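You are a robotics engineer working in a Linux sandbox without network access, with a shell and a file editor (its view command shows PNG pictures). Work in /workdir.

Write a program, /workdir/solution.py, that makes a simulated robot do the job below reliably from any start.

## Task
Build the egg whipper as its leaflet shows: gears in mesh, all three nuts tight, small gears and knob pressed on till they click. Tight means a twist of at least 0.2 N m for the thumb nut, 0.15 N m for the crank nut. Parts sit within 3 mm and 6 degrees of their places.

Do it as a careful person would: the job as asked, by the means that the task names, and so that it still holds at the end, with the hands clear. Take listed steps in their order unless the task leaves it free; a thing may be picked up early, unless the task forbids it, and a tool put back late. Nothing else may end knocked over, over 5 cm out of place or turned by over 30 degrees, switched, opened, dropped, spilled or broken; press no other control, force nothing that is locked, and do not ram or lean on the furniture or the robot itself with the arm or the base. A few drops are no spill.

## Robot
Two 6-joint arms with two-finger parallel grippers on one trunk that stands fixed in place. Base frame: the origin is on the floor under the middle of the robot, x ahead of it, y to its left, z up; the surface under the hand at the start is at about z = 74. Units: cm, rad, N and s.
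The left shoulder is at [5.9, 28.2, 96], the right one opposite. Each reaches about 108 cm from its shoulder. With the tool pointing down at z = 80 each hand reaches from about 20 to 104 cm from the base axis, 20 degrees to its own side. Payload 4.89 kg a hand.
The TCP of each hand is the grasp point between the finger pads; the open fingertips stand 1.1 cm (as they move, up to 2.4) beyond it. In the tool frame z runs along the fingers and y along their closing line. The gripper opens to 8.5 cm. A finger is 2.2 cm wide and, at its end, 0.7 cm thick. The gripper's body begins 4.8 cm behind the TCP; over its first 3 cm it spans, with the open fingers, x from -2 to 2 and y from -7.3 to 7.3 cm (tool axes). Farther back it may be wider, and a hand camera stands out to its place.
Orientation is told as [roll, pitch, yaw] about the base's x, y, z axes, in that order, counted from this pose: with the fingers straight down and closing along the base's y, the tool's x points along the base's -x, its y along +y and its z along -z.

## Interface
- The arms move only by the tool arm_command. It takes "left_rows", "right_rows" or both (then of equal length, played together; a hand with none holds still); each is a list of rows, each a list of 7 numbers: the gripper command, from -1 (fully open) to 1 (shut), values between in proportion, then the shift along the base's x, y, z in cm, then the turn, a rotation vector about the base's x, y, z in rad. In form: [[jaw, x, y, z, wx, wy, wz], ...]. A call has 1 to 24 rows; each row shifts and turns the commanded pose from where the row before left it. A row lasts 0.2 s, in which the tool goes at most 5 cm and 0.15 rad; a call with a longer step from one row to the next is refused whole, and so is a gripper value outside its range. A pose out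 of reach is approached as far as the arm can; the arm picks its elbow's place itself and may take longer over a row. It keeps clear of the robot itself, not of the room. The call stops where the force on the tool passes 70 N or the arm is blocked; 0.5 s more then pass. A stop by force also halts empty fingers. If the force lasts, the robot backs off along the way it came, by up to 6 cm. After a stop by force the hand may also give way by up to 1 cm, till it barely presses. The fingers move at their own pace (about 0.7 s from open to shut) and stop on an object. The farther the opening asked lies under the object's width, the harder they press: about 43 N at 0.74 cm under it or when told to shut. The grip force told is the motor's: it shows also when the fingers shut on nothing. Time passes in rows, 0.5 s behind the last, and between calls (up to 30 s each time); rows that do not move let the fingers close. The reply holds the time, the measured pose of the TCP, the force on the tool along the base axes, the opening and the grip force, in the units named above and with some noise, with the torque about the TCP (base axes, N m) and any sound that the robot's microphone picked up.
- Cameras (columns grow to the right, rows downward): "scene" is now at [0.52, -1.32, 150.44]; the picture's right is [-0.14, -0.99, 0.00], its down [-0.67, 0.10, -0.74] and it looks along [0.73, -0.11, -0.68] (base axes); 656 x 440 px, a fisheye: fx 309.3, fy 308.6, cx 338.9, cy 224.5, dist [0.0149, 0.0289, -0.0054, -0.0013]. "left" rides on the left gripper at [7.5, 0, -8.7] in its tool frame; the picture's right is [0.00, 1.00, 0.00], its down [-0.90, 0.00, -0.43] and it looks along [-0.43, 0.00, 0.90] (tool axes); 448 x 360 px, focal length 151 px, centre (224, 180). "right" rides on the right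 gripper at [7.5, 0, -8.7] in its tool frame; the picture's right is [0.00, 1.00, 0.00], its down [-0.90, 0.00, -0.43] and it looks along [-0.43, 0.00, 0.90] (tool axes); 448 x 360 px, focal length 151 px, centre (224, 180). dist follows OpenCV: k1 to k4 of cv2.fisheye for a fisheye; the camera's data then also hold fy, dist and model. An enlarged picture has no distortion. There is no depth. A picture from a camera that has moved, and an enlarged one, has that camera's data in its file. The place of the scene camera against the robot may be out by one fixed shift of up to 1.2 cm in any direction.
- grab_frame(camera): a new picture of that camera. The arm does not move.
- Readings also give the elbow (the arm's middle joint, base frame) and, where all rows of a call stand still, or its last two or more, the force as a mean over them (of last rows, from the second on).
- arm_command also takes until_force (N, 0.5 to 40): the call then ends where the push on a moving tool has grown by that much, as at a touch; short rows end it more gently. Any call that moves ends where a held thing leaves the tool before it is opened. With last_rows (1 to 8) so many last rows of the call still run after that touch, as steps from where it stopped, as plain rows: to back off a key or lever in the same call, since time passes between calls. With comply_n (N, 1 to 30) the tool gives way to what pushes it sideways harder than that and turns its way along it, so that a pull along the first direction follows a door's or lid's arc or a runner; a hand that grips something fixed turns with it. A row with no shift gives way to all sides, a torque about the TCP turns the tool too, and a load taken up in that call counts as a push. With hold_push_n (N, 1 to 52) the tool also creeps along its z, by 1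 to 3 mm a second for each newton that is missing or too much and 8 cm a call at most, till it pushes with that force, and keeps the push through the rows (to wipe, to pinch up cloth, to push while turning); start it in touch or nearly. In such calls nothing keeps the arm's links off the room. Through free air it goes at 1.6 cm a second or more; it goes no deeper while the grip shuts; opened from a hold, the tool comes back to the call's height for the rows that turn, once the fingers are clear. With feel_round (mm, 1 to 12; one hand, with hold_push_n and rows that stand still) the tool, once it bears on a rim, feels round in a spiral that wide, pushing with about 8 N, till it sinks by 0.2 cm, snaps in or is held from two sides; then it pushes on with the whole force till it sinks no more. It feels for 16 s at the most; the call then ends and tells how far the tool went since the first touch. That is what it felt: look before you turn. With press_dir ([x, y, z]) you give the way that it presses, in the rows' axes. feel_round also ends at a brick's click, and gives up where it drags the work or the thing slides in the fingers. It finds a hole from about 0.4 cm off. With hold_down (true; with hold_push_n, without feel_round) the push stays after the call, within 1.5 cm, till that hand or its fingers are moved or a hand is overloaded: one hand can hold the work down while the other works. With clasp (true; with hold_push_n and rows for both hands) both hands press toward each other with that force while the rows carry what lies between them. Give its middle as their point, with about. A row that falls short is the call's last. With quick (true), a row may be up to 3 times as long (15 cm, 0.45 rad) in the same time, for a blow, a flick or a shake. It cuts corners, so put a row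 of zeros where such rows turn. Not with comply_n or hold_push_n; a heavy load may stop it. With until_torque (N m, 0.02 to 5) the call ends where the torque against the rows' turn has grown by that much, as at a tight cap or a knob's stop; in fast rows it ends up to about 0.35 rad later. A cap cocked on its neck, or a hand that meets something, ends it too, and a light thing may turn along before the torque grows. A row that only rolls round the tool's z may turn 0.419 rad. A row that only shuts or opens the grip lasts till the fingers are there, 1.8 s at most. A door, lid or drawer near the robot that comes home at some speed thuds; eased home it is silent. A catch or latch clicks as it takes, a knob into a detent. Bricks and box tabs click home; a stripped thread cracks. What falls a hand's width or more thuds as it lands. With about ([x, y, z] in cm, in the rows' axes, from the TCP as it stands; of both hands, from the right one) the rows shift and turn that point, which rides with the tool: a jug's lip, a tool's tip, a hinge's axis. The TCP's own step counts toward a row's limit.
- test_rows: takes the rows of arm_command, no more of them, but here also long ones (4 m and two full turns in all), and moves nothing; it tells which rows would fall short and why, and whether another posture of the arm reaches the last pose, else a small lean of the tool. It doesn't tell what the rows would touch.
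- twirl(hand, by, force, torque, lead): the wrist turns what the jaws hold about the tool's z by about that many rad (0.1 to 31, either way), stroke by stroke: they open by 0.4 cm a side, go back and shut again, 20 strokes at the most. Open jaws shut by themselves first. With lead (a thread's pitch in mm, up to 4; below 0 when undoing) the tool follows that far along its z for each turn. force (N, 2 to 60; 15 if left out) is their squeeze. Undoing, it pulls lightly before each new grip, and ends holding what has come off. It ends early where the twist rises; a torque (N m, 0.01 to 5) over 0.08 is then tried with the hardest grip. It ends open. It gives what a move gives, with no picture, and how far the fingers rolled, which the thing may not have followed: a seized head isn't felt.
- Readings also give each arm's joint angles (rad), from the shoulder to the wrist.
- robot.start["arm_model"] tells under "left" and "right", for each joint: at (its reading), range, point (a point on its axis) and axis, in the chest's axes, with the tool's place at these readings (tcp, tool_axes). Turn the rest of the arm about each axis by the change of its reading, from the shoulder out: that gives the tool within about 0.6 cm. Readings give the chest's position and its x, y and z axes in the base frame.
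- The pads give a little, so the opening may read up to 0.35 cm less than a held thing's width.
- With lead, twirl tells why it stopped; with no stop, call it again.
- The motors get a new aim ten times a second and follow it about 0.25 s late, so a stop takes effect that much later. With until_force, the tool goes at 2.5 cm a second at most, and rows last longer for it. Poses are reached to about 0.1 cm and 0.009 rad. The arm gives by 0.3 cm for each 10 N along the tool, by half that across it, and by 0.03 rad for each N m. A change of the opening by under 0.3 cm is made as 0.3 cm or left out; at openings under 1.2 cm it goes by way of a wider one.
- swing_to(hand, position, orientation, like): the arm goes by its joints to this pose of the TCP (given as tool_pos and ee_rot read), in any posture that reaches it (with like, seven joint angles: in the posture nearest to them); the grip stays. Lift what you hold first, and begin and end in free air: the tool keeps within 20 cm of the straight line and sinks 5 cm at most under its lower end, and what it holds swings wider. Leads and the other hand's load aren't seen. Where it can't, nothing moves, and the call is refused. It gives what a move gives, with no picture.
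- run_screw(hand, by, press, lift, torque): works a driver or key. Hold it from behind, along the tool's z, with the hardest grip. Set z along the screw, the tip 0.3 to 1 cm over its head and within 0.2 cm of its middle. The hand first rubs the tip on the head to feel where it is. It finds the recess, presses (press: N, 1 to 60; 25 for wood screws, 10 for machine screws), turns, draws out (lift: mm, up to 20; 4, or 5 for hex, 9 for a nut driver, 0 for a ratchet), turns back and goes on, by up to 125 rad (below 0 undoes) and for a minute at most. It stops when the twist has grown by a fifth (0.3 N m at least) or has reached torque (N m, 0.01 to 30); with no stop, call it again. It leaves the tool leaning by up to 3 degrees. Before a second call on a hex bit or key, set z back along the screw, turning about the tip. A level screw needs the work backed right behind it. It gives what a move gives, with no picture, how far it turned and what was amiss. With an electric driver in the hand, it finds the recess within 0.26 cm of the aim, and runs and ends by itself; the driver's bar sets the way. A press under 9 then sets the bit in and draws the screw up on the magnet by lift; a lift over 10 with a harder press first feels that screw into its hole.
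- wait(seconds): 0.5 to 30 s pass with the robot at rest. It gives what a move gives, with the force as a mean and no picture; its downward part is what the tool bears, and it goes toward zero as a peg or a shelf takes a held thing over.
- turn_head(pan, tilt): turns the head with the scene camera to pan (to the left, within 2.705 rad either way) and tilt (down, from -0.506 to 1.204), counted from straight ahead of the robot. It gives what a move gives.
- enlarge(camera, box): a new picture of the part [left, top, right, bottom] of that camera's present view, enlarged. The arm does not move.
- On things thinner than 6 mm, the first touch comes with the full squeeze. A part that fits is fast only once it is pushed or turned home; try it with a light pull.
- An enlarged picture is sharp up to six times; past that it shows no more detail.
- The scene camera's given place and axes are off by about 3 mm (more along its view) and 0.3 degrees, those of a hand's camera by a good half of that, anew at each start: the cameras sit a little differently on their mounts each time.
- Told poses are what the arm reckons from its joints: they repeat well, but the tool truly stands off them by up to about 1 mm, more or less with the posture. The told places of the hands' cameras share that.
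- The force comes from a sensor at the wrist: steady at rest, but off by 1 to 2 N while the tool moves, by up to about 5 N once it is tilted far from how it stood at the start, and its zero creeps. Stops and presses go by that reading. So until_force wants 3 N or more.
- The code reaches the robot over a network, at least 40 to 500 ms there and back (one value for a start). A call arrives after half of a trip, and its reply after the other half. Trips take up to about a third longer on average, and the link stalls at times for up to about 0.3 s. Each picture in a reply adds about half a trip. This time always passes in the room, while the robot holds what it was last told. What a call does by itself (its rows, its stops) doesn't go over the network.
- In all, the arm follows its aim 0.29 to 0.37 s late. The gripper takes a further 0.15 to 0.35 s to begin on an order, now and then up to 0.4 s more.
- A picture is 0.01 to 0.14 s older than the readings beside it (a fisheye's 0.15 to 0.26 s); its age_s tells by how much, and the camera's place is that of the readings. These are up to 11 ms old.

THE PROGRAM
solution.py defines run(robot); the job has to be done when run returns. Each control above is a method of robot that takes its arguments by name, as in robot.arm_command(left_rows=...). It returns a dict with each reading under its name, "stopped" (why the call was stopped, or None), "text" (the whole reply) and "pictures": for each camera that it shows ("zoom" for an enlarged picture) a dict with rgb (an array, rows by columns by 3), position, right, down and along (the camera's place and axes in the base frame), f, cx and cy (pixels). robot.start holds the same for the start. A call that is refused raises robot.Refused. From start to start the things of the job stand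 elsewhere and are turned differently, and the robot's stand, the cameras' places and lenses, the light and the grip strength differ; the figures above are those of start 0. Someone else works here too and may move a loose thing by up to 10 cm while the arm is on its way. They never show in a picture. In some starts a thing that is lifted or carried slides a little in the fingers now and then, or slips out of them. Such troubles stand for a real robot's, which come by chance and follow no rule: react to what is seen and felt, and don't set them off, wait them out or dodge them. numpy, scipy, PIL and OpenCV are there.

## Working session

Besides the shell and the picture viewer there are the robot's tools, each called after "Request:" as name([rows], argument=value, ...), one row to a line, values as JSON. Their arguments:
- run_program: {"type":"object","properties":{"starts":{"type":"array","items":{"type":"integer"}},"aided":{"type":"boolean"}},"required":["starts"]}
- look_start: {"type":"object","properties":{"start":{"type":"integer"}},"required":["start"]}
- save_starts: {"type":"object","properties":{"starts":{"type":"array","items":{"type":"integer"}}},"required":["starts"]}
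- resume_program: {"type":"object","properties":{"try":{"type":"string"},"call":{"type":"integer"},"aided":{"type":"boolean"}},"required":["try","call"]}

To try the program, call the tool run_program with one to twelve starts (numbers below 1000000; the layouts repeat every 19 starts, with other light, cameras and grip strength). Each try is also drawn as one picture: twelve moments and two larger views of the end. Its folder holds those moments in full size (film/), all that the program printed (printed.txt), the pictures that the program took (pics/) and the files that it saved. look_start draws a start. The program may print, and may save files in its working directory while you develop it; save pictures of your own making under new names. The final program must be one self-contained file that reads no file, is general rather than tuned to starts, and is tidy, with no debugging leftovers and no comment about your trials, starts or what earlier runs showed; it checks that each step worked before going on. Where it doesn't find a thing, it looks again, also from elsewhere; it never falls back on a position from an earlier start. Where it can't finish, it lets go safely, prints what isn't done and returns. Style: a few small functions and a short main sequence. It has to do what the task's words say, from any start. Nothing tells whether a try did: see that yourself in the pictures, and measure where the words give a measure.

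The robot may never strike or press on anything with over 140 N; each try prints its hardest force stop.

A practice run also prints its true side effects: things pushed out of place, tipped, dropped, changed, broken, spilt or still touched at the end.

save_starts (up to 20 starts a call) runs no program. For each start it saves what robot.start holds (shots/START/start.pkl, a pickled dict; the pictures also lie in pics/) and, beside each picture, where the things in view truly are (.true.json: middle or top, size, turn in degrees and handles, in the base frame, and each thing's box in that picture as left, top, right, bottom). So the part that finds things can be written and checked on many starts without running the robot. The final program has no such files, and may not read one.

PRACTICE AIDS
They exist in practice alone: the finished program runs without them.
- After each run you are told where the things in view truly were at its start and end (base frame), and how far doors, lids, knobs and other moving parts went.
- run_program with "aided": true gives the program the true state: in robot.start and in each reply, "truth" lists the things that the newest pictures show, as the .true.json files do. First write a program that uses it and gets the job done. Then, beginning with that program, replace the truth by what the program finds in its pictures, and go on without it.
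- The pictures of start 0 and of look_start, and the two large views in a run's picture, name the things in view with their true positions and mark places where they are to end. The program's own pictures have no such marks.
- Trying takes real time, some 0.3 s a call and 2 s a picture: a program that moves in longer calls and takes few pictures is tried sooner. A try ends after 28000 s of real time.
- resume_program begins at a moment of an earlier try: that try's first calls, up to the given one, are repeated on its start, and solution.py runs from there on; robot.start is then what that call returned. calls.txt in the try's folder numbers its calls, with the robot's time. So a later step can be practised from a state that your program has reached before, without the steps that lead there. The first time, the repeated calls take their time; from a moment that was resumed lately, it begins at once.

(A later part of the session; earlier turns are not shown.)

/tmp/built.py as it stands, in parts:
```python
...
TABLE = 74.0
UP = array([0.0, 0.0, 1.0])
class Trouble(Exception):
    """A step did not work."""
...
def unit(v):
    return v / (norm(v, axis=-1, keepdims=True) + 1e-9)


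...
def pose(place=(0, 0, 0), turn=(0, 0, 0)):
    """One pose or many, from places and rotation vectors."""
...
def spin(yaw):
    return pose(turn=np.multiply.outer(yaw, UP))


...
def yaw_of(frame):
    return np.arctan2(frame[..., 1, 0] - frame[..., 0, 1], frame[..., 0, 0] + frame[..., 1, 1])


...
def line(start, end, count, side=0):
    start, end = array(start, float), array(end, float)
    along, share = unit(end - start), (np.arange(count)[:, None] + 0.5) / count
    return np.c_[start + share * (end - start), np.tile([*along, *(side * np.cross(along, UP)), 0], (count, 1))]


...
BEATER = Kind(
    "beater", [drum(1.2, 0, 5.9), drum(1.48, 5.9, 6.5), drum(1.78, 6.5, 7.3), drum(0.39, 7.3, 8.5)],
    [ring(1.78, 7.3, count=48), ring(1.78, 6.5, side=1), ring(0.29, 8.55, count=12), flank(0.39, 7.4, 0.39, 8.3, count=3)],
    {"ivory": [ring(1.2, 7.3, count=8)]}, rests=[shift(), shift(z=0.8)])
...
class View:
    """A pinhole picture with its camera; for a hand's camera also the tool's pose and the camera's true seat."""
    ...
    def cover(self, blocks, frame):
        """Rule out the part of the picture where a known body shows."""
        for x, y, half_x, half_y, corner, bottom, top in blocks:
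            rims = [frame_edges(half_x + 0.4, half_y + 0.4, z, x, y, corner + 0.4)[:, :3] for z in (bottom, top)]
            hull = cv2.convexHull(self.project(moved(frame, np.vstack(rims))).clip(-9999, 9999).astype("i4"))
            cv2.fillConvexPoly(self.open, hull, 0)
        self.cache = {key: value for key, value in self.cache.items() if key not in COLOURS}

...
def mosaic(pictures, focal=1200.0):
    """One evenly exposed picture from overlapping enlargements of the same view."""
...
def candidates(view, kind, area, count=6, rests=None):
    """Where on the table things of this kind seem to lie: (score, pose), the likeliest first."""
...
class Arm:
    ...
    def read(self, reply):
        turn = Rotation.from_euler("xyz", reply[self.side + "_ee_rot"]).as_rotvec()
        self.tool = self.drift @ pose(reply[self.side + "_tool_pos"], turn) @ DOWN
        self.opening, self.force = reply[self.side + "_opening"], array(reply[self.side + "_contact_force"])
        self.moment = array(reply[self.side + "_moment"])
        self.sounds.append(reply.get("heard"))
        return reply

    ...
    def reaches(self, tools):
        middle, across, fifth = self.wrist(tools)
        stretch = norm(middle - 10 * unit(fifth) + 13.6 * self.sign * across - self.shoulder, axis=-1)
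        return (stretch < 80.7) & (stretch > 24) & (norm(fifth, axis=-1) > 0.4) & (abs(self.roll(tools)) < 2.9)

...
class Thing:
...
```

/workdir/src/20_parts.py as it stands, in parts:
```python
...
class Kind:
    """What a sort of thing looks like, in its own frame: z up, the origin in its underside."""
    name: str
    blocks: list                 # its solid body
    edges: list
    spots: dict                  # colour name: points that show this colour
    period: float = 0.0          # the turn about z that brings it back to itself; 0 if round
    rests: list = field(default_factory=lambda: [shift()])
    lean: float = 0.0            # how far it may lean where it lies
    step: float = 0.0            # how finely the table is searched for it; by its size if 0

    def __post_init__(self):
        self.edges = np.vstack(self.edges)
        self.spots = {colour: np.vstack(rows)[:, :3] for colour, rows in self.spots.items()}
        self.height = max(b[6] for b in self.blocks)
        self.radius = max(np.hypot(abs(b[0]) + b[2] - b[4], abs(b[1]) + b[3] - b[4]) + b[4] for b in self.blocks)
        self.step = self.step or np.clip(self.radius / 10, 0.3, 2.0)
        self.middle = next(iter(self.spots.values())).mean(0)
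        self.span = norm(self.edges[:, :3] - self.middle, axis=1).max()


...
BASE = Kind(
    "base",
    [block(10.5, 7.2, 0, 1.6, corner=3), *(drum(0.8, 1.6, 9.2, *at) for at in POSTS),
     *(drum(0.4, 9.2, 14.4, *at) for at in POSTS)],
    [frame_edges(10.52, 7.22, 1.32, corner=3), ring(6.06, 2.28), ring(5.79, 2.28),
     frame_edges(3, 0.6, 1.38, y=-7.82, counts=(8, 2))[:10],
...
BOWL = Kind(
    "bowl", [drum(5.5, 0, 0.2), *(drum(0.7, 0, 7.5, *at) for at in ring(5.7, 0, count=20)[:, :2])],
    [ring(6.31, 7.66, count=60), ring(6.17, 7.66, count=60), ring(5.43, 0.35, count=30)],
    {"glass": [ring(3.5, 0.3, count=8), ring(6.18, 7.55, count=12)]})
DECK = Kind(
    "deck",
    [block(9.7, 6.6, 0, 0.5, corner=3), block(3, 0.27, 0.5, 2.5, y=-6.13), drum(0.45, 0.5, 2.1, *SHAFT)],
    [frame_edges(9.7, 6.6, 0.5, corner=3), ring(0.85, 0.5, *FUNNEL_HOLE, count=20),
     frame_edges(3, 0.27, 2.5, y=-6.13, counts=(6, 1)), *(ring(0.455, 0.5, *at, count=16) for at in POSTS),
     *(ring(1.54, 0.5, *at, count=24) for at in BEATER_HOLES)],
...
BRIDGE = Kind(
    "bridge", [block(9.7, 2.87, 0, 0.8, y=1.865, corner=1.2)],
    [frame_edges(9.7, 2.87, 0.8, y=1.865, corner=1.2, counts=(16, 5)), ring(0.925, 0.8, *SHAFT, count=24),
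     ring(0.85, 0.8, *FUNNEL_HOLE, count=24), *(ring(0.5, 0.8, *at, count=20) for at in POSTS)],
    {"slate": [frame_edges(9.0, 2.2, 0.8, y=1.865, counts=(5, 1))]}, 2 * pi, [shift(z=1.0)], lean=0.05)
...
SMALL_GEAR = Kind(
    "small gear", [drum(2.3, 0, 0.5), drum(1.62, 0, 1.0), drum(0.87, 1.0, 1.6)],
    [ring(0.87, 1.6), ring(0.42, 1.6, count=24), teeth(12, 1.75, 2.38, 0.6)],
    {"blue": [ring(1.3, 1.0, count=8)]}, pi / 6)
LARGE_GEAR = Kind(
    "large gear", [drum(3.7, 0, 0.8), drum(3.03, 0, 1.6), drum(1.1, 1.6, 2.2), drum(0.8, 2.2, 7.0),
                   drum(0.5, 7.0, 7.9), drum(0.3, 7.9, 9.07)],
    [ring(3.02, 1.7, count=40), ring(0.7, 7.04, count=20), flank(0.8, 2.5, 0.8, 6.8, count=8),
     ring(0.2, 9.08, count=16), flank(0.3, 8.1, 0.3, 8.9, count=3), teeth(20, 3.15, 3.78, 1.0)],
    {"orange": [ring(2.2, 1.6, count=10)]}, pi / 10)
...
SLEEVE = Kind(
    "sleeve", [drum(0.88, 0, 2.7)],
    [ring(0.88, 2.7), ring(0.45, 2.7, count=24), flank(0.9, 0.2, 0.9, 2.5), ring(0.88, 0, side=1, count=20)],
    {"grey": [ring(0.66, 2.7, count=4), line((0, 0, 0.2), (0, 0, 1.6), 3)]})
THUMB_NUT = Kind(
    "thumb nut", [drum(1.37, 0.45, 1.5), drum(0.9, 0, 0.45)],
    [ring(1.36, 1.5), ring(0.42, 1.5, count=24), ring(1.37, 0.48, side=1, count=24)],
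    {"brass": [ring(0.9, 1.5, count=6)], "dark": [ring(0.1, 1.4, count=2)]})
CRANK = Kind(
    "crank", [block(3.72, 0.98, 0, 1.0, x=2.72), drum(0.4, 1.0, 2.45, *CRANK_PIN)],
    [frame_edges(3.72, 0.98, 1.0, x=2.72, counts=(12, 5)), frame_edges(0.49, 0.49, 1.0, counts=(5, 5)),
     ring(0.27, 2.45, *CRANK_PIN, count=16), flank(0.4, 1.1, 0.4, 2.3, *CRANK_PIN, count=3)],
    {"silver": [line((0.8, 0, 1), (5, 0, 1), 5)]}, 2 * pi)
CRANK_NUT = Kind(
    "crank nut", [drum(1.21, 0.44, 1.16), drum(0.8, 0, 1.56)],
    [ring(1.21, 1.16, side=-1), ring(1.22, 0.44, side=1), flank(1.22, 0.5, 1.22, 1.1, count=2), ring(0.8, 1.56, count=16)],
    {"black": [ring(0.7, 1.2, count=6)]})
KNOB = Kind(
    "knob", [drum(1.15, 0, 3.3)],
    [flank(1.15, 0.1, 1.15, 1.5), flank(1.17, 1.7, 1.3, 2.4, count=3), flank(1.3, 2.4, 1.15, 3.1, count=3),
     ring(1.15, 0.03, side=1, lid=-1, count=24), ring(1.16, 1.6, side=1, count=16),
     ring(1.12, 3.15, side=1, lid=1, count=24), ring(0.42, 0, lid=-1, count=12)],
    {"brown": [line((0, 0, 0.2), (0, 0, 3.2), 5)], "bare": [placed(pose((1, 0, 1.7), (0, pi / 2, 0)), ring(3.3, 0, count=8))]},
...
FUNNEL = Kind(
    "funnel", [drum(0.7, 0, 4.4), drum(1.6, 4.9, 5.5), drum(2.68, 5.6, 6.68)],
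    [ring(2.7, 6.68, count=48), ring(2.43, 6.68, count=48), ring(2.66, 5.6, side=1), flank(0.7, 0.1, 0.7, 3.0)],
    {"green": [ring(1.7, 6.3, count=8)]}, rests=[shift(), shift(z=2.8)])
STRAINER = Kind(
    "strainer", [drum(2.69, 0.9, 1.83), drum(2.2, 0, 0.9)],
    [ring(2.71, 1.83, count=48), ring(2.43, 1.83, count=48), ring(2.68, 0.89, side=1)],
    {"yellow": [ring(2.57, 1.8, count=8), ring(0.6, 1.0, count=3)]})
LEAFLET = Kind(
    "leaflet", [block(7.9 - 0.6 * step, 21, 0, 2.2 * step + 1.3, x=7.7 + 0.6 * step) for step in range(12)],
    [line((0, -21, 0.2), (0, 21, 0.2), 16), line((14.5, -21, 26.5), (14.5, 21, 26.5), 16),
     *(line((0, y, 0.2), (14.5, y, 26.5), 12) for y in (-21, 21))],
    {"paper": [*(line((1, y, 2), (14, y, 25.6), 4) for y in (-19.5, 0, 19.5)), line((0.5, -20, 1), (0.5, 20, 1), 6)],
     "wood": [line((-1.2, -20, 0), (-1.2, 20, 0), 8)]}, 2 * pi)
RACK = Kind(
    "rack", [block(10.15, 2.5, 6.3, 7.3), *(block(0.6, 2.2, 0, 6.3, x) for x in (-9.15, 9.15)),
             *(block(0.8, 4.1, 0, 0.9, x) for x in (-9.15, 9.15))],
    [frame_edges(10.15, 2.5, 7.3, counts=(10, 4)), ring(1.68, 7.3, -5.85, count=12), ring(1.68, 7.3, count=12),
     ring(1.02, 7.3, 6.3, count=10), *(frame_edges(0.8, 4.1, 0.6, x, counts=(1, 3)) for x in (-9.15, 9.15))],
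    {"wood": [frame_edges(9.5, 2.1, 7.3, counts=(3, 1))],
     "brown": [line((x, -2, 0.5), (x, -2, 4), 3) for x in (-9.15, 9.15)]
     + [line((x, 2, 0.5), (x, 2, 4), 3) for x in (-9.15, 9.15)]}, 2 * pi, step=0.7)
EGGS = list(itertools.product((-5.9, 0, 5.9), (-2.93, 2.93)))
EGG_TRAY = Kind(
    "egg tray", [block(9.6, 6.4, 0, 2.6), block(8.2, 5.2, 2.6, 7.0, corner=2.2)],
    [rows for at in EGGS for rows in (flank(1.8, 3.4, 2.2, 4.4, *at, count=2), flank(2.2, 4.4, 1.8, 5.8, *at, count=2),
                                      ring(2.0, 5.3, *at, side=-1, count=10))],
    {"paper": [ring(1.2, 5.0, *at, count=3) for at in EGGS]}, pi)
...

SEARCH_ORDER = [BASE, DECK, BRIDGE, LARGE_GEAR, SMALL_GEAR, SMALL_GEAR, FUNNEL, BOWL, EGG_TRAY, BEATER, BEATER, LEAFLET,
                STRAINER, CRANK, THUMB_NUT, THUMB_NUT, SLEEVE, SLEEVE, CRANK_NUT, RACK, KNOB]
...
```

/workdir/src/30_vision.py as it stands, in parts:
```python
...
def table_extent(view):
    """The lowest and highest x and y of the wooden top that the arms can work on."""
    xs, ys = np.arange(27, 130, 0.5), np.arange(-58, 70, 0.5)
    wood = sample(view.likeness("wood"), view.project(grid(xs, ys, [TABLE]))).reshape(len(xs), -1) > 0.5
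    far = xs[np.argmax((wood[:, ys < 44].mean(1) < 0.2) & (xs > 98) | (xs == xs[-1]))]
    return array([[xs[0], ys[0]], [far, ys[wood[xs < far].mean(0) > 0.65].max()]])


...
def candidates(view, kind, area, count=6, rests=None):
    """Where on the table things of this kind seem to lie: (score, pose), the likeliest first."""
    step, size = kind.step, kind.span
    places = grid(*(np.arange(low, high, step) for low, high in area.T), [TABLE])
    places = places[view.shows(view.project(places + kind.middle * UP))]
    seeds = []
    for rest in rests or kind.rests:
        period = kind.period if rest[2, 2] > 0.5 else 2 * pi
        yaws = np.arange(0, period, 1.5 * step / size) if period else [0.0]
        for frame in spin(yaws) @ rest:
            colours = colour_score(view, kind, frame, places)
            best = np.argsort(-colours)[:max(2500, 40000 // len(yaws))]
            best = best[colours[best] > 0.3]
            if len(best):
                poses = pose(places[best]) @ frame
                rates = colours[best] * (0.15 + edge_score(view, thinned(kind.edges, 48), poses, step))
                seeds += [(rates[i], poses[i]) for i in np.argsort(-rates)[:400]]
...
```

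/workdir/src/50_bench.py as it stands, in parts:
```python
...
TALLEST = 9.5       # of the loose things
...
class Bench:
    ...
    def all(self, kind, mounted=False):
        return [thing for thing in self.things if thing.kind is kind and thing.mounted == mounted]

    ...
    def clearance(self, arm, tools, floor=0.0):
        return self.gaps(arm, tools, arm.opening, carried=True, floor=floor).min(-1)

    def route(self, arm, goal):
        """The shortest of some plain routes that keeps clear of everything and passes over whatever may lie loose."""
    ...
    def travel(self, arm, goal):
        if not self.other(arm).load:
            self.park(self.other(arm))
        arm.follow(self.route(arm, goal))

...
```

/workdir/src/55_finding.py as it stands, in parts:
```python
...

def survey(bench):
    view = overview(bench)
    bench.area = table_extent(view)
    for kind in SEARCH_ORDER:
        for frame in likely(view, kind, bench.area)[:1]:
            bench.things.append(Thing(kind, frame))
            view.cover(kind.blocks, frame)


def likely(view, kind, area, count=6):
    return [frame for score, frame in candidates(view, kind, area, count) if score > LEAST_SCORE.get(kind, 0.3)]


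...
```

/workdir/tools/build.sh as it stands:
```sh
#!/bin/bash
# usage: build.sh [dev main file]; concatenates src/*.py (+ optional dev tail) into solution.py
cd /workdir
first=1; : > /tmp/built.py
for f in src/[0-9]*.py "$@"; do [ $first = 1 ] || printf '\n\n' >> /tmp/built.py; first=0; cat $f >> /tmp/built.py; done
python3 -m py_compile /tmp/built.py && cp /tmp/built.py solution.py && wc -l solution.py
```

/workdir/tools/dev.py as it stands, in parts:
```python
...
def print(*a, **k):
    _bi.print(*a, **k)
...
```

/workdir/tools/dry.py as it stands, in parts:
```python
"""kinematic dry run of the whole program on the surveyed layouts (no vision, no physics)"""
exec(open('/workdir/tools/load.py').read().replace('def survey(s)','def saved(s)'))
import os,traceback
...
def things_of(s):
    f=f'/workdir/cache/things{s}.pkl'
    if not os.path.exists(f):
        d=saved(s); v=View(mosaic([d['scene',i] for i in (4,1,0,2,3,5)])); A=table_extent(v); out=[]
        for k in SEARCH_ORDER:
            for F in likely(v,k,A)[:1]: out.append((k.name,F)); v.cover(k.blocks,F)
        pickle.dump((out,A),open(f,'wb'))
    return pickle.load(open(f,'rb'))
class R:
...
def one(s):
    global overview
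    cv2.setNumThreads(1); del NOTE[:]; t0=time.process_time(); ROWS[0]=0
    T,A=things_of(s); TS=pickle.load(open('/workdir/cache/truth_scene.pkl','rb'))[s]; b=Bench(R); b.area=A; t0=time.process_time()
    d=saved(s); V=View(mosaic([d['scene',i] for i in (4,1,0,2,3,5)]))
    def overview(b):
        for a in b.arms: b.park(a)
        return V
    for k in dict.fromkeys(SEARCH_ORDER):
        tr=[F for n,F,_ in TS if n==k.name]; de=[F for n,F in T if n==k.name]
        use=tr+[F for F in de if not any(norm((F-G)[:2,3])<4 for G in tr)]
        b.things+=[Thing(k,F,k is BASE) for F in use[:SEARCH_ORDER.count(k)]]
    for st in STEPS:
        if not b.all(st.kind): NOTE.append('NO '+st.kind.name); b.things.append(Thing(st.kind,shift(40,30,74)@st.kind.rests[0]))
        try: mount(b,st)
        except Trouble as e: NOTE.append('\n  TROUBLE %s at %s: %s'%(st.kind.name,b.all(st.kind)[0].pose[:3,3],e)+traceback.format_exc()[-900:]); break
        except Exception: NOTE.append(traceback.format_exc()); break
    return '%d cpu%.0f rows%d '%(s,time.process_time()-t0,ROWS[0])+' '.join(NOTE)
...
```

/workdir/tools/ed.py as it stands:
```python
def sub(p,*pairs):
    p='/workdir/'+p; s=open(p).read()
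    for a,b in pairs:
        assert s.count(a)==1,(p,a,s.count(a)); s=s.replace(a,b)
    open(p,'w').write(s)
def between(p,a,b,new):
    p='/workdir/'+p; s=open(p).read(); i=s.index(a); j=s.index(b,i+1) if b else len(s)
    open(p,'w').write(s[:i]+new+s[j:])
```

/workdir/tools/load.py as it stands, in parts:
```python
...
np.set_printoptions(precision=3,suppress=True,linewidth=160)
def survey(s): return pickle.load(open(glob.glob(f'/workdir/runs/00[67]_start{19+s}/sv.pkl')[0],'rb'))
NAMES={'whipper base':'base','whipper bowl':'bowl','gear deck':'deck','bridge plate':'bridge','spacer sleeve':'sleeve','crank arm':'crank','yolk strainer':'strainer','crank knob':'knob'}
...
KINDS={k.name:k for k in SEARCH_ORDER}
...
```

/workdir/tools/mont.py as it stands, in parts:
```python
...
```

```bash
cd /workdir && cat > /tmp/a.py <<'E'
exec(open('/workdir/tools/load.py').read().replace('def survey(s)','def saved(s)'))
from multiprocessing import Pool
TS=pickle.load(open('/workdir/cache/truth_scene.pkl','rb'))
def one(s):
    cv2.setNumThreads(1)
    T,A=pickle.load(open(f'/workdir/cache/things{s}.pkl','rb'))
    d=saved(s); v=View(mosaic([d['scene',i] for i in (4,1,0,2,3,5)]))
    f=lambda c:' '.join('%.2f(%.0f,%.0f,%.1f)'%(x,*F[:3,3]) for x,F in c)
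    o='%d true %s\n   raw %s'%(s,[F[:3,3].round(1).tolist() for n,F,_ in TS[s] if n=='beater'],f(candidates(v,BEATER,A,4)))
    for n,F in T:
        if n in ('beater','leaflet'): break
        v.cover(KINDS[n].blocks,F)
    return o+'\n   cov '+f(candidates(v,BEATER,A,4))
for r in Pool(2).map(one,[2,3,6,8,12,14,18]): print(r)
E
OMP_NUM_THREADS=1 python3 /tmp/a.py
```

```text
2 true [[88.8, -6.1, 74.0], [68.4, -26.4, 74.0]]
   raw 0.92(68,-26,74.0) 0.92(68,-26,74.8) 0.51(78,-54,74.0) 0.51(77,-54,74.8)
   cov 0.92(68,-26,74.0) 0.92(68,-26,74.8) 0.44(88,-6,74.8) 0.44(88,-19,74.0)
3 true [[75.7, -32.8, 74.0], [54.7, -32.9, 74.0]]
   raw 0.95(76,-33,74.0) 0.94(55,-33,74.0) 0.94(75,-32,74.8) 0.94(54,-32,74.8)
   cov 0.95(76,-33,74.0) 0.94(75,-32,74.8) 0.44(49,-51,74.8) 0.44(50,-51,74.0)
6 true [[88.5, -44.9, 74.0], [70.2, -41.2, 74.0]]
   raw 0.91(70,-41,74.0) 0.91(69,-41,74.8) 0.87(87,-44,74.8) 0.87(89,-45,74.0)
   cov 0.87(87,-44,74.8) 0.87(89,-45,74.0) 0.44(41,54,74.0) 0.44(41,53,74.8)
8 true [[90.6, -28.8, 74.0], [90.9, -14.3, 74.0]]
   raw 0.91(89,-28,74.8) 0.90(91,-29,74.0) 0.52(78,-49,74.0) 0.52(63,-41,74.8)
   cov 0.91(89,-28,74.8) 0.90(91,-29,74.0) 0.48(91,-14,74.0) 0.43(59,-56,74.0)
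12 true [[73.5, -31.2, 74.8], [60.7, -46.6, 74.0]]
   raw 0.97(61,-47,74.0) 0.97(60,-46,74.8) 0.96(73,-31,74.8) 0.95(74,-32,74.0)
   cov 0.49(73,-31,74.8) 0.49(74,-31,74.0) 0.41(76,-25,74.8) 0.41(30,47,74.8)
14 true [[85.6, -26.2, 74.0], [103.2, -34.7, 74.0]]
   raw 0.80(84,-26,74.8) 0.78(85,-26,74.0) 0.53(59,-47,74.8) 0.53(59,-48,74.0)
   cov 0.80(84,-26,74.8) 0.78(85,-26,74.0) 0.42(35,51,74.0) 0.42(35,50,74.8)
18 true [[71.5, -27.4, 74.8], [63.2, -44.9, 74.0]]
   raw 0.98(71,-27,74.8) 0.98(72,-28,74.0) 0.92(63,-45,74.0) 0.91(62,-44,74.8)
   cov 0.98(71,-27,74.8) 0.98(72,-28,74.0) 0.42(78,-29,74.0) 0.41(77,-29,74.8)
```

```bash
cd /workdir && python3 - <<'E'
exec(open('/workdir/tools/ed.py').read())
sub('src/20_parts.py',
 ("""     "wood": [line((-1.2, -20, 0), (-1.2, 20, 0), 8)]}, 2 * pi)""","""     "wood": [line((-1.2, -20, 0), (-1.2, 20, 0), 8)]}, pi / 3)"""),
 ("for x in (-9.15, 9.15)]}, 2 * pi, step=0.7)","for x in (-9.15, 9.15)]}, pi / 3, [spin(-pi / 2), spin(pi / 2)], step=0.7)"),
 ("period: float = 0.0          # the turn about z that brings it back to itself; 0 if round","period: float = 0.0          # the range of turns about z that look different; 0 if round"))
between('src/20_parts.py','SEARCH_ORDER = ',None,'''SEARCH_ORDER = [RACK, BEATER, BEATER, BASE, DECK, BRIDGE, LARGE_GEAR, SMALL_GEAR, SMALL_GEAR, FUNNEL, BOWL, LEAFLET, EGG_TRAY,
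                STRAINER, CRANK, THUMB_NUT, THUMB_NUT, SLEEVE, SLEEVE, CRANK_NUT, KNOB]
LEAST_SCORE = {LARGE_GEAR: 0.2, BEATER: 0.65, CRANK: 0.5, THUMB_NUT: 0.6, SLEEVE: 0.5, CRANK_NUT: 0.55, RACK: 0.2}
''')
sub('src/30_vision.py',("yaws = np.arange(0, period, 1.5 * step / size)","yaws = np.arange(-period / 2, period / 2, 1.5 * step / size)"))
between('src/55_finding.py','def survey(bench):','def likely','''def survey(view, area):
    """Everything that this view shows on the table."""
    things = []
    for kind in SEARCH_ORDER:
        margin = {RACK: [[0, 0], [0, -12]], EGG_TRAY: [[0, -12], [0, 0]]}.get(kind, 0)
        for frame in likely(view, kind, area + margin)[:1]:
            things.append(Thing(kind, frame))
            view.cover(kind.blocks[kind is RACK:], frame)
    return things


''')
sub('src/55_finding.py',("""    survey(bench)
""","""    view = overview(bench)
    bench.area = table_extent(view)
    bench.things = survey(view, bench.area)
"""))
sub('tools/dry.py',("""out=[]
        for k in SEARCH_ORDER:
            for F in likely(v,k,A)[:1]: out.append((k.name,F)); v.cover(k.blocks,F)
""","""out=[(t.kind.name,t.pose) for t in survey(v,A)]
"""),("exec(open('/workdir/tools/load.py').read().replace('def survey(s)','def saved(s)'))","exec(open('/workdir/tools/load.py').read())"))
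sub('tools/load.py',("def survey(s)","def saved(s)"))
E
cat > tools/t4.py <<'E'
"""detector eval: survey on the 19 saved mosaics (refreshes cache/thingsN.pkl)"""
exec(open('/workdir/tools/load.py').read())
from multiprocessing import Pool
TS=pickle.load(open('/workdir/cache/truth_scene.pkl','rb'))
def one(s):
    cv2.setNumThreads(1); t0=time.process_time()
    d=saved(s); v=View(mosaic([d['scene',i] for i in (4,1,0,2,3,5)])); A=table_extent(v); T=[(t.kind.name,t.pose) for t in survey(v,A)]
    pickle.dump((T,A),open(f'/workdir/cache/things{s}.pkl','wb'))
    o='%d %.0fs '%(s,time.process_time()-t0)+' '.join('%s(%.0f,%.0f,%.0f)'%(n[:4],*F[:2,3],np.degrees(yaw_of(F))) for n,F in T if n in('leaflet','rack','egg tray','knob'))
    for k in dict.fromkeys(SEARCH_ORDER):
        tr=[F for n,F,_ in TS[s] if n==k.name]; de=[F for n,F in T if n==k.name]; near=lambda F,L:any(norm((F-G)[:2,3])<4.5 for G in L)
        miss=[F for F in tr if not near(F,de)]; false=[F for F in de if not near(F,tr)]
        if miss: o+=' MISS %s%s'%(k.name,[F[:2,3].round().tolist() for F in miss])
        if false and len(tr)+len(false)>SEARCH_ORDER.count(k): o+=' FALSE %s%s'%(k.name,[F[:2,3].round().tolist() for F in false])
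        if len(de)<SEARCH_ORDER.count(k) and not miss: o+=' none:'+k.name
    return o
if __name__=='__main__':
    for r in Pool(2).imap(one,[int(a) for a in sys.argv[1:]] or range(19)): print(r,flush=True)
E
OMP_NUM_THREADS=1 python3 tools/t4.py
```

```text
0 18s rack(73,-30,-90) leaf(85,-3,-3) egg (63,-54,-0) knob(54,35,-33)
1 18s rack(77,-27,-90) leaf(89,-4,0) egg (68,-51,-0) knob(61,40,-146)
2 17s rack(82,-29,-91) leaf(94,-2,2) egg (74,-53,-0) knob(87,3,-142) MISS beater[[89.0, -6.0]] none:thumb nut
3 18s rack(73,-18,-90) leaf(83,2,-1) egg (64,-42,0) knob(83,41,-75) none:thumb nut
4 16s rack(73,-28,84) leaf(85,-1,-0) egg (64,-48,-0) knob(70,43,-136) MISS strainer[[83.0, -39.0]]
5 16s rack(77,-36,-92) leaf(90,-14,-1) egg (69,-61,0) knob(64,31,-124)
6 19s rack(85,-30,-109) leaf(95,-2,-2) egg (74,-51,-0) knob(96,28,-143) MISS crank[[87.0, 3.0]]
7 17s rack(72,-28,-90) leaf(84,-5,-0) egg (63,-52,-0) knob(81,20,98)
8 19s rack(83,-23,-90) leaf(95,-3,1) egg (74,-48,0) knob(72,49,171) MISS beater[[91.0, -14.0]]
9 17s rack(72,-28,-90) leaf(84,-8,1) egg (63,-53,-0) knob(90,18,164)
10 18s rack(76,-28,-90) leaf(87,-6,-0) egg (67,-52,0) knob(66,35,113)
11 18s rack(73,-33,-94) leaf(83,-5,-1) egg (63,-52,0) knob(83,27,-164) none:crank nut
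12 18s rack(74,-37,-90) leaf(83,-8,-0) egg (64,-57,0) knob(83,28,154)
13 21s rack(78,-27,-91) leaf(87,-4,-2) egg (70,-52,0) knob(68,6,-18) MISS thumb nut[[46.0, 14.0]]
14 19s rack(77,-29,-93) leaf(90,-6,-0) egg (69,-54,0) knob(86,23,-164) MISS beater[[103.0, -35.0]] MISS strainer[[87.0, -40.0]]
15 19s rack(79,-28,-97) leaf(88,-6,-1) egg (67,-52,-0) knob(82,-4,38) MISS crank[[74.0, -0.0]]
16 19s rack(77,-28,-90) leaf(90,-6,-1) egg (69,-52,0) knob(92,21,165)
17 19s rack(76,-22,-91) leaf(88,1,-2) egg (67,-46,-1) knob(58,45,34) MISS crank[[85.0, -13.0]]
18 19s rack(71,-33,-95) leaf(85,-13,-1) egg (64,-57,-0) knob(66,26,75)
```

```bash
cd /workdir && python3 - <<'E'
exec(open('/workdir/tools/ed.py').read())
between('src/50_bench.py','    def route(self, arm, goal):','    def travel(','''    def route(self, arm, goal):
        """The shortest of some plain routes that keeps clear of everything and passes over whatever may lie loose."""
        ends = array([arm.aim, goal])
        inward = unit((arm.shoulder - ends[:, :3, 3]) * [1, 1, 0])
        plans = [ends]
        for height, backs in itertools.product(TABLE + np.arange(13, 44, 3), itertools.product((0, 2.5, 7, 15), repeat=2)):
            plans.append(np.r_[[ends[0]], pose(array(backs)[:, None] * inward + (height - ends[:, 2:3, 3]).clip(0) * UP) @ ends, [goal]])
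        plans.sort(key=lambda plan: norm(np.diff(plan[:, :3, 3], axis=0), axis=1).sum())
        for needed, plan in itertools.product(np.minimum((2.0, 0.6), self.clearance(arm, ends).min() - 0.15), plans):
            if not arm.reaches(plan[1:-1]).all() or self.clearance(arm, plan).min() < needed:
                continue
            legs = [leg for leg in zip(plan, plan[1:]) if norm(leg[1] - leg[0]) > 1e-6] or [ends]
            poses = np.concatenate([arm.between(*leg, step=1.5) for leg in legs])
            away = norm(poses[:, None, :2, 3] - ends[:, :2, 3], axis=2).min(1) > 3.0
            floor = (TALLEST + 0.5 - needed) * away[:, None]
            if arm.reaches(poses[:-1]).all() and self.clearance(arm, poses, floor).min() > needed:
                return np.concatenate([arm.between(*leg) for leg in legs])
        raise Trouble(f"the {arm.side} arm finds no clear way")

''')
E
OMP_NUM_THREADS=1 python3 tools/dry.py 2 5 6 18 | cut -c1-1500; tools/build.sh tools/dev.py
```

```text
2 cpu19 rows1223 r l r r r r r l l l l NO thumb nut r l r l32 relay(knob 87,2->74,33 up) l r r20
5 cpu23 rows1182 r l r r r r r l l l l relay(thumb nut 95,14->77,-8 up) l r r l l39 relay(knob 63,31->47,19 up) l r r
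6 cpu17 rows1135 r l r r r r relay(small gear 97,-36->52,-10 up) r r l l l l l l l l39 relay(knob 96,27->46,-1 up) r r r29
18 cpu18 rows1121 r l r r l r r l l l l r r r l49 relay(knob 65,26->49,31 up) l r r
1530 solution.py
```

Request:
run_program(starts=[0,1,4,7], aided=true)

```text
start 0: the program ran to its end; ended at 1663 s after 805 calls; force stops 0; side effects: none; picture: runs/019_start0/film.png
truly, at the start (base frame, cm): whipper base middle [50.4, -4.7, 81.2], turned 104.0 degrees; whipper bowl middle [57.3, -26.9, 77.8], turned -71.0 degrees; gear deck middle [47.9, 19.6, 76.2], turned -4.0 degrees; bridge plate middle [70.0, 17.7, 75.8], turned -100.0 degrees; beater middle [85.7, -41.4, 78.2], turned 165.0 degrees; beater middle [63.9, -39.7, 78.2], turned 174.0 degrees; large gear middle [71.4, -10.2, 78.5], turned 31.0 degrees; spacer sleeve middle [60.8, 35.2, 75.3], turned -49.0 degrees; spacer sleeve middle [45.0, 30.0, 75.3], turned -47.0 degrees; crank arm middle [71.3, 0.9, 75.2], turned -61.0 degrees; funnel middle [95.5, -29.4, 77.3], turned -68.0 degrees; yolk strainer middle [82.7, -34.4, 74.9], turned 80.0 degrees; small gear middle [38.3, -26.9, 74.8], turned -76.0 degrees; small gear middle [42.5, -35.1, 74.8], turned 21.0 degrees; thumb nut middle [79.0, 27.4, 74.8], turned -52.0 degrees; thumb nut middle [42.3, 40.8, 74.8], turned 52.0 degrees
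truly, at the end (base frame, cm): whipper base middle [50.4, -4.6, 81.2], turned 103.0 degrees; whipper bowl middle [50.0, -4.7, 79.4], turned -62.0 degrees; gear deck middle [49.9, -4.8, 84.5], turned 103.0 degrees; bridge plate middle [48.0, -5.3, 86.8], turned 104.0 degrees; large gear middle [47.4, -9.1, 88.3], turned 28.0 degrees; spacer sleeve middle [47.9, 3.2, 85.1], turned -48.0 degrees; spacer sleeve middle [51.7, -12.7, 85.1], turned -55.0 degrees; crank arm middle [48.7, -11.3, 92.0], turned -60.0 degrees; funnel middle [95.5, -29.4, 77.3], turned -68.0 degrees; yolk strainer middle [82.7, -34.4, 74.9], turned 80.0 degrees; thumb nut middle [47.9, 3.2, 88.0], turned -84.0 degrees; thumb nut middle [51.7, -12.7, 88.0], turned 20.0 degrees; crank nut middle [47.4, -9.1, 92.5], turned -103.0 degrees; crank knob middle [75.0, 1.5, 75.6], turned 147.0 degrees; white egg middle [58.1, -55.4, 77.6], turned 0.0 degrees; white egg middle [58.1, -49.6, 77.6], turned 0.0 degrees
Trouble: the bowl has moved.
Trouble: the small gear has moved.
Trouble: the crank nut has moved.
Trouble: the crank nut has moved.
Trouble: the crank nut has moved.
Trouble: the knob has moved.
Trouble: the knob cannot be gripped where it lies.
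Trouble: the knob cannot be found.
Trouble: the knob cannot be gripped where it lies.
Stopped: the knob cannot be gripped where it lies. Not mounted: knob, funnel, strainer.

start 1: the program ran to its end; ended at 891 s after 462 calls; force stops 0; side effects: none; picture: runs/019_start1/film.png
truly, at the start (base frame, cm): whipper base middle [52.9, -2.2, 81.2], turned 73.0 degrees; whipper bowl middle [62.7, -34.3, 77.8], turned 94.0 degrees; gear deck middle [77.1, 41.5, 75.2], turned -29.0 degrees; bridge plate middle [74.7, 18.4, 75.8], turned -91.0 degrees; beater middle [60.0, -18.4, 78.2], turned 110.0 degrees; beater middle [85.0, -24.7, 78.2], turned 165.0 degrees; large gear middle [74.6, -2.4, 78.5], turned 92.0 degrees; spacer sleeve middle [36.2, 6.3, 75.3], turned 83.0 degrees; spacer sleeve middle [38.8, 22.8, 75.3], turned -74.0 degrees; crank arm middle [88.3, 19.6, 75.2], turned 170.0 degrees; funnel middle [88.9, -40.5, 77.3], turned -63.0 degrees; yolk strainer middle [90.2, -52.4, 74.9], turned 96.0 degrees; small gear middle [51.5, -23.5, 74.8], turned -7.0 degrees; small gear middle [69.2, -15.0, 74.8], turned -176.0 degrees; thumb nut middle [58.4, 30.8, 74.8], turned -15.0 degrees; thumb nut middle [45.5, 23.9, 74.8], turned -144.0 degrees
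truly, at the end (base frame, cm): whipper base middle [52.9, -2.2, 81.2], turned 73.0 degrees; whipper bowl middle [52.1, -2.0, 79.4], turned 109.0 degrees; gear deck middle [52.3, -2.0, 84.5], turned 73.0 degrees; bridge plate middle [50.5, -1.5, 86.8], turned 73.0 degrees; beater middle [53.6, -4.6, 81.5], turned 112.0 degrees; beater middle [54.9, -0.5, 81.5], turned -160.0 degrees; large gear middle [48.0, -4.3, 88.3], turned 98.0 degrees; spacer sleeve middle [49.8, -9.8, 85.1], turned 77.0 degrees; spacer sleeve middle [54.7, 5.8, 85.1], turned -71.0 degrees; crank arm middle [45.2, -4.8, 91.6], turned -172.0 degrees; funnel middle [88.9, -40.5, 77.3], turned -63.0 degrees; yolk strainer middle [90.2, -52.4, 74.9], turned 96.0 degrees; small gear middle [53.6, -4.6, 85.4], turned -3.0 degrees; small gear middle [54.9, -0.5, 85.4], turned -167.0 degrees; thumb nut middle [49.8, -9.8, 88.0], turned -48.0 degrees; thumb nut middle [54.7, 5.9, 88.0], turned -177.0 degrees
Trouble: the beater has moved.
Trouble: the beater has moved.
Trouble: the large gear does not show well.
Trouble: the large gear does not show well.
Trouble: the large gear does not show well.
Trouble: the large gear does not show well.
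Stopped: the large gear does not show well. Not mounted: crank nut, knob, funnel, strainer.

start 4: the program ran to its end; ended at 1255 s after 425 calls; force stops 0; side effects: none; picture: runs/019_start4/film.png
truly, at the start (base frame, cm): whipper base middle [51.7, 1.6, 81.2], turned 148.0 degrees; whipper bowl middle [55.6, -21.2, 77.8], turned -82.0 degrees; gear deck middle [50.2, 26.1, 76.6], turned -26.0 degrees; bridge plate middle [69.6, 23.8, 75.8], turned -93.0 degrees; beater middle [88.0, -27.4, 78.2], turned 46.0 degrees; beater middle [62.8, -35.6, 78.2], turned -136.0 degrees; large gear middle [76.7, -6.4, 78.5], turned 121.0 degrees; spacer sleeve middle [86.2, 33.8, 75.3], turned 54.0 degrees; spacer sleeve middle [79.2, 23.2, 75.3], turned 44.0 degrees; crank arm middle [74.7, 4.4, 75.2], turned 180.0 degrees; funnel middle [72.4, -33.7, 80.1], turned -93.0 degrees; yolk strainer middle [82.8, -38.5, 74.9], turned -166.0 degrees; small gear middle [38.7, -24.7, 74.8], turned 24.0 degrees; small gear middle [91.0, -41.3, 74.8], turned -74.0 degrees; thumb nut middle [80.6, 43.8, 74.8], turned 143.0 degrees; thumb nut middle [62.8, 42.2, 74.8], turned -177.0 degrees
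truly, at the end (base frame, cm): whipper base middle [51.6, 1.6, 81.2], turned 148.0 degrees; whipper bowl middle [51.3, 1.0, 79.4], turned -23.0 degrees; gear deck middle [51.3, 1.1, 84.5], turned 147.0 degrees; bridge plate middle [50.4, -0.4, 86.8], turned 147.0 degrees; beater middle [54.2, 1.7, 81.5], turned -62.0 degrees; beater middle [50.6, 3.9, 81.5], turned -47.0 degrees; large gear middle [52.5, -3.7, 88.3], turned -98.0 degrees; spacer sleeve middle [58.2, -3.3, 85.1], turned 53.0 degrees; spacer sleeve middle [44.4, 5.5, 85.1], turned 44.0 degrees; crank arm middle [55.1, -4.1, 92.0], turned -9.0 degrees; funnel middle [72.4, -33.7, 80.1], turned -93.0 degrees; yolk strainer middle [82.8, -38.5, 74.9], turned -166.0 degrees; small gear middle [54.2, 1.7, 85.4], turned -85.0 degrees; small gear middle [50.6, 3.9, 85.4], turned 42.0 degrees; thumb nut middle [58.2, -3.3, 88.0], turned 120.0 degrees; thumb nut middle [44.4, 5.5, 88.0], turned -30.0 degrees
Trouble: the knob has moved.
Trouble: the knob has moved.
Trouble: the knob has moved.
Trouble: the knob has moved.
Stopped: the knob has moved. Not mounted: knob, funnel, strainer.

start 7: the program ran to its end; ended at 888 s after 344 calls; force stops 0; side effects: none; picture: runs/019_start7/film.png
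truly, at the start (base frame, cm): whipper base middle [52.5, -5.0, 81.2], turned -172.0 degrees; whipper bowl middle [46.7, -23.9, 77.8], turned 18.0 degrees; gear deck middle [38.1, 23.9, 76.0], turned 78.0 degrees; bridge plate middle [64.7, 21.3, 75.8], turned -96.0 degrees; beater middle [83.6, -30.7, 78.2], turned 99.0 degrees; beater middle [37.0, -37.6, 78.2], turned -140.0 degrees; large gear middle [73.6, -9.2, 78.5], turned 13.0 degrees; spacer sleeve middle [47.1, 38.1, 75.3], turned -176.0 degrees; spacer sleeve middle [71.9, 32.7, 75.3], turned -27.0 degrees; crank arm middle [67.1, 3.2, 75.2], turned 82.0 degrees; funnel middle [79.7, -48.6, 77.3], turned 151.0 degrees; yolk strainer middle [93.6, -43.3, 74.9], turned -134.0 degrees; small gear middle [64.2, -24.3, 74.8], turned -6.0 degrees; small gear middle [61.9, -41.4, 74.8], turned 144.0 degrees; thumb nut middle [79.4, 29.4, 74.8], turned -37.0 degrees; thumb nut middle [46.0, 46.4, 74.8], turned -1.0 degrees
truly, at the end (base frame, cm): whipper base middle [52.5, -5.0, 81.2], turned -172.0 degrees; whipper bowl middle [52.5, -5.6, 79.4], turned 1.0 degrees; gear deck middle [52.6, -5.6, 84.5], turned -172.0 degrees; bridge plate middle [52.8, -7.4, 86.8], turned -172.0 degrees; beater middle [54.3, -3.3, 81.5], turned 100.0 degrees; large gear middle [56.6, -8.4, 88.3], turned 15.0 degrees; spacer sleeve middle [60.6, -4.4, 85.1], turned -162.0 degrees; spacer sleeve middle [44.4, -6.8, 85.1], turned -24.0 degrees; crank arm middle [55.9, -5.7, 91.5], turned 105.0 degrees; funnel middle [79.7, -48.6, 77.3], turned 151.0 degrees; yolk strainer middle [93.6, -43.3, 74.9], turned -134.0 degrees; small gear middle [54.3, -3.3, 85.4], turned -6.0 degrees; small gear middle [50.2, -4.0, 85.4],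 turned 130.0 degrees; thumb nut middle [44.5, -6.8, 88.0], turned -65.0 degrees; thumb nut middle [60.7, -4.4, 88.0], turned -28.0 degrees; crank nut middle [78.6, 10.1, 74.8], turned -176.0 degrees
Trouble: the crank does not sit in its place.
Trouble: the right camera cannot get a view.
Trouble: the right camera cannot get a view.
Trouble: the right camera cannot get a view.
Stopped: the right camera cannot get a view. Not mounted: crank, crank nut, knob, funnel, strainer.
```

```bash
cd /workdir; sed -n '/-- step 10/,/-- step 14/p' runs/019_start0/log.txt | cut -c1-260 | grep -v "fit thumb nut"; grep END runs/019*/log.txt
```

```text
-- step 10 thumb nut call 265
  pick left thumb nut [42.253 40.774 74.053] tilt 0
  held open=2.80
  v098 fit bridge n=1 sup=0.78 at [49.759 -4.851 86.425] d=[-0.109  0.018 -0.002] tilt=[-0. -0.] dyaw=0.016
  v099 fit base n=1 sup=1.00 at [49.739 -4.859 74.026] d=[ 0.008 -0.063  0.001] tilt=[-0.001 -0.   ] dyaw=0.000
  lined [-0.038 -0.016] [ 3.046  3.02  -5.355]
  #286 r429 arm_c {'until_force': 6.0} z=90.75 F=[ 0.3 -0.7  0.8] M=[ 0.07  0.04 -0.01] open=2.80 stopped in row 7 (left hand): FORCE 
  left [-0.054 -0.006  0.769] True
  #287 r498 twirl {'hand': 'left', 'by': 31.0, 'torque': 0.28, 'lead': 1.25} z=90.49 F=[ 0.2 -0.8 -0.3] M=[ 0.12  0.05 -0.02] open=4.17  [('fingers rolled', 17.977), ('strokes', 7)]
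  #288 r580 twirl {'hand': 'left', 'by': 31.0, 'torque': 0.28, 'lead': 1.25} z=90.33 F=[ 0.8 -0.9 -0.1] M=[ 0.13  0.12 -0.02] open=4.17  [('fingers rolled', 15.708), ('strokes', 6)]
  #289 r626 twirl {'hand': 'left', 'by': 31.0, 'torque': 0.28, 'lead': 1.25} z=90.32 F=[ 1.2 -1.4  0.1] M=[ 0.19  0.19 -0.04] open=4.12 the twist at the wrist rose to the torque asked for [('fingers rolled', 3.997), ('strokes', 4)]
   TRUE thumb nut W [-8.178  0.054 13.975] yaw 20.0 tilt 0 [87.2, 88.7]
   TRUE whipper base W [-0.009 -0.689  7.173] yaw 103.0 tilt 0 [74.0, 88.4]
   TRUE bridge plate W [ 0.006  1.777 12.776] yaw 104.0 tilt 0 [86.4, 87.2]
== s10 done: call 292 t=595.9 real=628
-- step 11 thumb nut call 292
  pick left thumb nut [79.049 27.416 73.989] tilt 0
  held open=2.80
  v108 fit bridge n=1 sup=0.96 at [49.9   -4.88  86.424] d=[ 0.132  0.037 -0.002] tilt=[ 0. -0.] dyaw=-0.016
  v109 fit base n=1 sup=0.98 at [49.851 -4.816 74.024] d=[-0.021  0.003  0.   ] tilt=[-0.001 -0.   ] dyaw=-0.000
  lined [0.059 0.031] [-5.135  3.258 -3.34 ]
  #311 r649 arm_c {'until_force': 6.0} z=90.71 F=[ 1.7 -1.2 -0.6] M=[ 0.17  0.24 -0.02] open=2.80 stopped in row 7 (left hand): FORCE 
  left [ 0.012 -0.006  0.786] True
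  #312 r720 twirl {'hand': 'left', 'by': 31.0, 'torque': 0.28, 'lead': 1.25} z=90.48 F=[ 0.7 -0.8  0. ] M=[ 0.13  0.13 -0.03] open=4.17  [('fingers rolled', 18.5), ('strokes', 7)]
  #313 r786 twirl {'hand': 'left', 'by': 31.0, 'torque': 0.28, 'lead': 1.25} z=90.24 F=[ 1.3 -0.5 -1. ] M=[ 0.09  0.22 -0.02] open=4.17  [('fingers rolled', 15.708), ('strokes', 6)]
  #314 r828 twirl {'hand': 'left', 'by': 31.0, 'torque': 0.28, 'lead': 1.25} z=90.17 F=[ 1.2 -0.8 -0.7] M=[ 0.13  0.21 -0.05] open=4.12 the twist at the wrist rose to the torque asked for [('fingers rolled', 3.56), ('strokes', 4)]
   TRUE thumb nut W [ 8.251  0.009 13.975] yaw -84.0 tilt 0 [87.2, 88.7]
   TRUE thumb nut W [-8.194  0.045 13.977] yaw 20.0 tilt 0 [87.2, 88.7]
   TRUE whipper base W [ 0.083 -0.594  7.175] yaw 103.0 tilt 0 [74.0, 88.4]
   TRUE bridge plate W [-0.038  1.896 12.779] yaw 104.0 tilt 0 [86.4, 87.2]
== s11 done: call 317 t=784.0 real=830
-- step 12 crank call 317
  v114 fit crank n=1 sup=0.90 at [69.986  3.278 73.97 ] d=[-0.006 -0.006 -0.03 ] tilt=[ 0. -0.] dyaw=-0.004
  pick left crank [69.986  3.278 73.97 ] tilt 0
  v115 fit crank n=2 sup=0.78 at [69.983  3.275 73.974] d=[-0.003 -0.003  0.004] tilt=[ 0. -0.] dyaw=0.000
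  v116 fit crank n=1 sup=0.95 at [70.034  3.294 74.032] d=[-0.037  0.044 -0.04 ] tilt=[ 0.001 -0.002] dyaw=-0.001
  held open=1.99
  v117 fit bridge n=1 sup=0.91 at [49.824 -4.84  86.428] d=[-0.055  0.035  0.004] tilt=[ 0. -0.] dyaw=-0.002
  v118 fit large gear n=1 sup=0.62 at [47.346 -9.098 83.729] d=[-0.03  -0.082  0.001] tilt=[-0. -0.] dyaw=-0.000
  v119 fit crank n=1 sup=0.93 at [ 46.732 -14.13   95.822] d=[-0.005 -0.002 -0.001] tilt=[ 0.    -0.001] dyaw=0.000
  v120 fit crank n=1 sup=0.97 at [47.303 -9.097 93.753] d=[ 0.002  0.007 -0.   ] tilt=[0.001 0.002] dyaw=-0.000
  lined [-0.042  0.002] [-2.028  1.064  4.406]
  #334 r849 arm_c {'until_force': 6.0} z=93.33 F=[ 1.3 -1.1 -0.3] M=[ 0.16  0.21 -0.04] open=1.99 stopped in row 12 (left hand): FORCE 
  left [-0.004 -0.027  0.025] True
  v121 fit crank n=1 sup=0.53 at [47.372 -9.193 90.913] d=[ 0.028 -0.094  0.143] tilt=[-0.    -0.001] dyaw=-0.014
   TRUE crank arm W [-6.259  2.692 17.476] yaw -62.0 tilt 12 [89.5, 93.6]
== s12 done: call 337 t=809.0 real=852
-- step 13 crank nut call 337
  v122 fit crank nut n=1 sup=0.87 at [89.122 22.598 73.995] d=[-0.004 -0.007 -0.005] tilt=[-0. -0.] dyaw=0.000
  pick left crank nut [89.122 22.598 73.995] tilt 0
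  v123 fit crank nut n=2 sup=0.54 at [89.08  22.579 74.014] d=[-0.042 -0.019  0.019] tilt=[0. 0.] dyaw=0.000
!! Trouble: the crank nut has moved.
  #343 r856 wait {'seconds': 0.5} z=111.91 F=[-0.4  0.4 -0.7] M=[-0.07 -0.14 -0.02] open=2.55  
  #344 r857 wait {'seconds': 0.5} z=111.91 F=[-0.1  0.4 -0.8] M=[-0.07 -0.1  -0.02] open=2.55  
-- step 13 crank nut call 344
  v124 fit crank nut n=1 sup=0.92 at [89.112 22.596 73.988] d=[-0.006  0.005 -0.012] tilt=[0. 0.] dyaw=0.000
  pick left crank nut [89.112 22.596 73.988] tilt 0
  v125 fit crank nut n=2 sup=0.50 at [89.11  22.594 74.01 ] d=[-0.002 -0.002  0.021] tilt=[0. 0.] dyaw=0.000
!! Trouble: the crank nut has moved.
  #350 r861 wait {'seconds': 0.5} z=111.95 F=[ 0.3  0.8 -0.5] M=[-0.11  0.    0.  ] open=2.55  
  #351 r861 wait {'seconds': 0.5} z=111.95 F=[ 0.   0.9 -0.5] M=[-0.12 -0.04  0.  ] open=2.55  
-- step 13 crank nut call 351
  v126 fit crank nut n=1 sup=0.92 at [89.14 22.61 74.01] d=[ 0.001 -0.003  0.01 ] tilt=[-0. -0.] dyaw=-0.000
  pick left crank nut [89.14 22.61 74.01] tilt 0
  v127 fit crank nut n=2 sup=0.41 at [89.132 22.609 74.028] d=[-0.008 -0.001  0.018] tilt=[-0.  0.] dyaw=-0.000
!! Trouble: the crank nut has moved.
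  #357 r866 wait {'seconds': 0.5} z=111.95 F=[ 0.6  0.8 -0.4] M=[-0.14  0.06  0.01] open=2.55  
  #358 r867 wait {'seconds': 0.5} z=111.95 F=[ 0.8  0.7 -0.5] M=[-0.12  0.09  0.02] open=2.55  
-- step 13 crank nut call 358
  v128 fit crank nut n=1 sup=0.85 at [89.132 22.588 73.992] d=[ 0.002 -0.012 -0.008] tilt=[0. 0.] dyaw=0.000
  pick left crank nut [89.132 22.588 73.992] tilt 0
  v129 fit crank nut n=2 sup=0.56 at [89.092 22.567 74.025] d=[-0.04  -0.021  0.033] tilt=[0. 0.] dyaw=0.000
  v130 fit crank nut n=1 sup=0.85 at [89.086 22.568 74.054] d=[ 0.009 -0.021  0.024] tilt=[-0.004 -0.   ] dyaw=-0.000
  held open=2.49
  v131 fit bridge n=1 sup=0.92 at [49.858 -4.811 86.431] d=[0.034 0.028 0.004] tilt=[ 0. -0.] dyaw=0.001
  v132 fit large gear n=1 sup=0.66 at [47.357 -9.05  83.734] d=[-0.028  0.022  0.001] tilt=[-0. -0.] dyaw=-0.000
  v133 fit crank nut n=1 sup=0.88 at [ 48.998 -16.324  95.817] d=[-0.001  0.     0.002] tilt=[0.002 0.002] dyaw=0.000
  v134 fit crank nut n=1 sup=0.88 at [47.344 -9.071 93.765] d=[-0.    -0.001  0.002] tilt=[-0.007  0.003] dyaw=-0.000
  v135 fit crank nut n=1 sup=0.92 at [47.335 -9.048 93.776] d=[ 0.    -0.     0.002] tilt=[0.002 0.003] dyaw=0.000
  lined [-0.019  0.005] [-3.888  2.286  2.438]
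  #377 r887 arm_c {'until_force': 6.0} z=94.93 F=[ 0.5 -0.8  0.4] M=[ 0.11  0.12 -0.03] open=2.49 stopped in row 7 (left hand): FORCE 
  left [-0.015 -0.028  0.632] True
  #380 r1012 twirl {'hand': 'left', 'by': 31.0, 'torque': 0.22, 'lead': 1.25} z=94.78 F=[ 0.5 -1.1 -0.7] M=[ 0.14  0.12 -0.03] open=3.72  [('fingers rolled', 17.628), ('strokes', 7)]
  #381 r1141 twirl {'hand': 'left', 'by': 31.0, 'torque': 0.22, 'lead': 1.25} z=94.78 F=[ 0.9 -1.1 -0.3] M=[ 0.14  0.15 -0.03] open=3.64  [('fingers rolled', 15.708), ('strokes', 6)]
  #382 r1219 twirl {'hand': 'left', 'by': 31.0, 'torque': 0.22, 'lead': 1.25} z=94.87 F=[ 0.6 -0.6 -1. ] M=[ 0.07  0.12 -0.02] open=3.67 the twist at the wrist rose to the torque asked for [('fingers rolled', 4.765), ('strokes', 4)]
  #385 r1273 twirl {'hand': 'left', 'by': 6.1002266810751085} z=95.00 F=[ 1.  -1.1  0.3] M=[ 0.14  0.16 -0.02] open=3.75  [('fingers rolled', 6.109), ('strokes', 4)]
  v136 fit crank nut n=1 sup=0.86 at [47.392 -9.05  91.853] d=[0.038 0.004 0.079] tilt=[-0.005  0.001] dyaw=-0.000
== s13 done: call 388 t=1065.0 real=1275
-- step 14 knob call 388
runs/019_start0/log.txt:END cpu 157 real 1791
runs/019_start1/log.txt:END cpu 55 real 973
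runs/019_start4/log.txt:END cpu 57 real 1378
runs/019_start7/log.txt:END cpu 50 real 926
```

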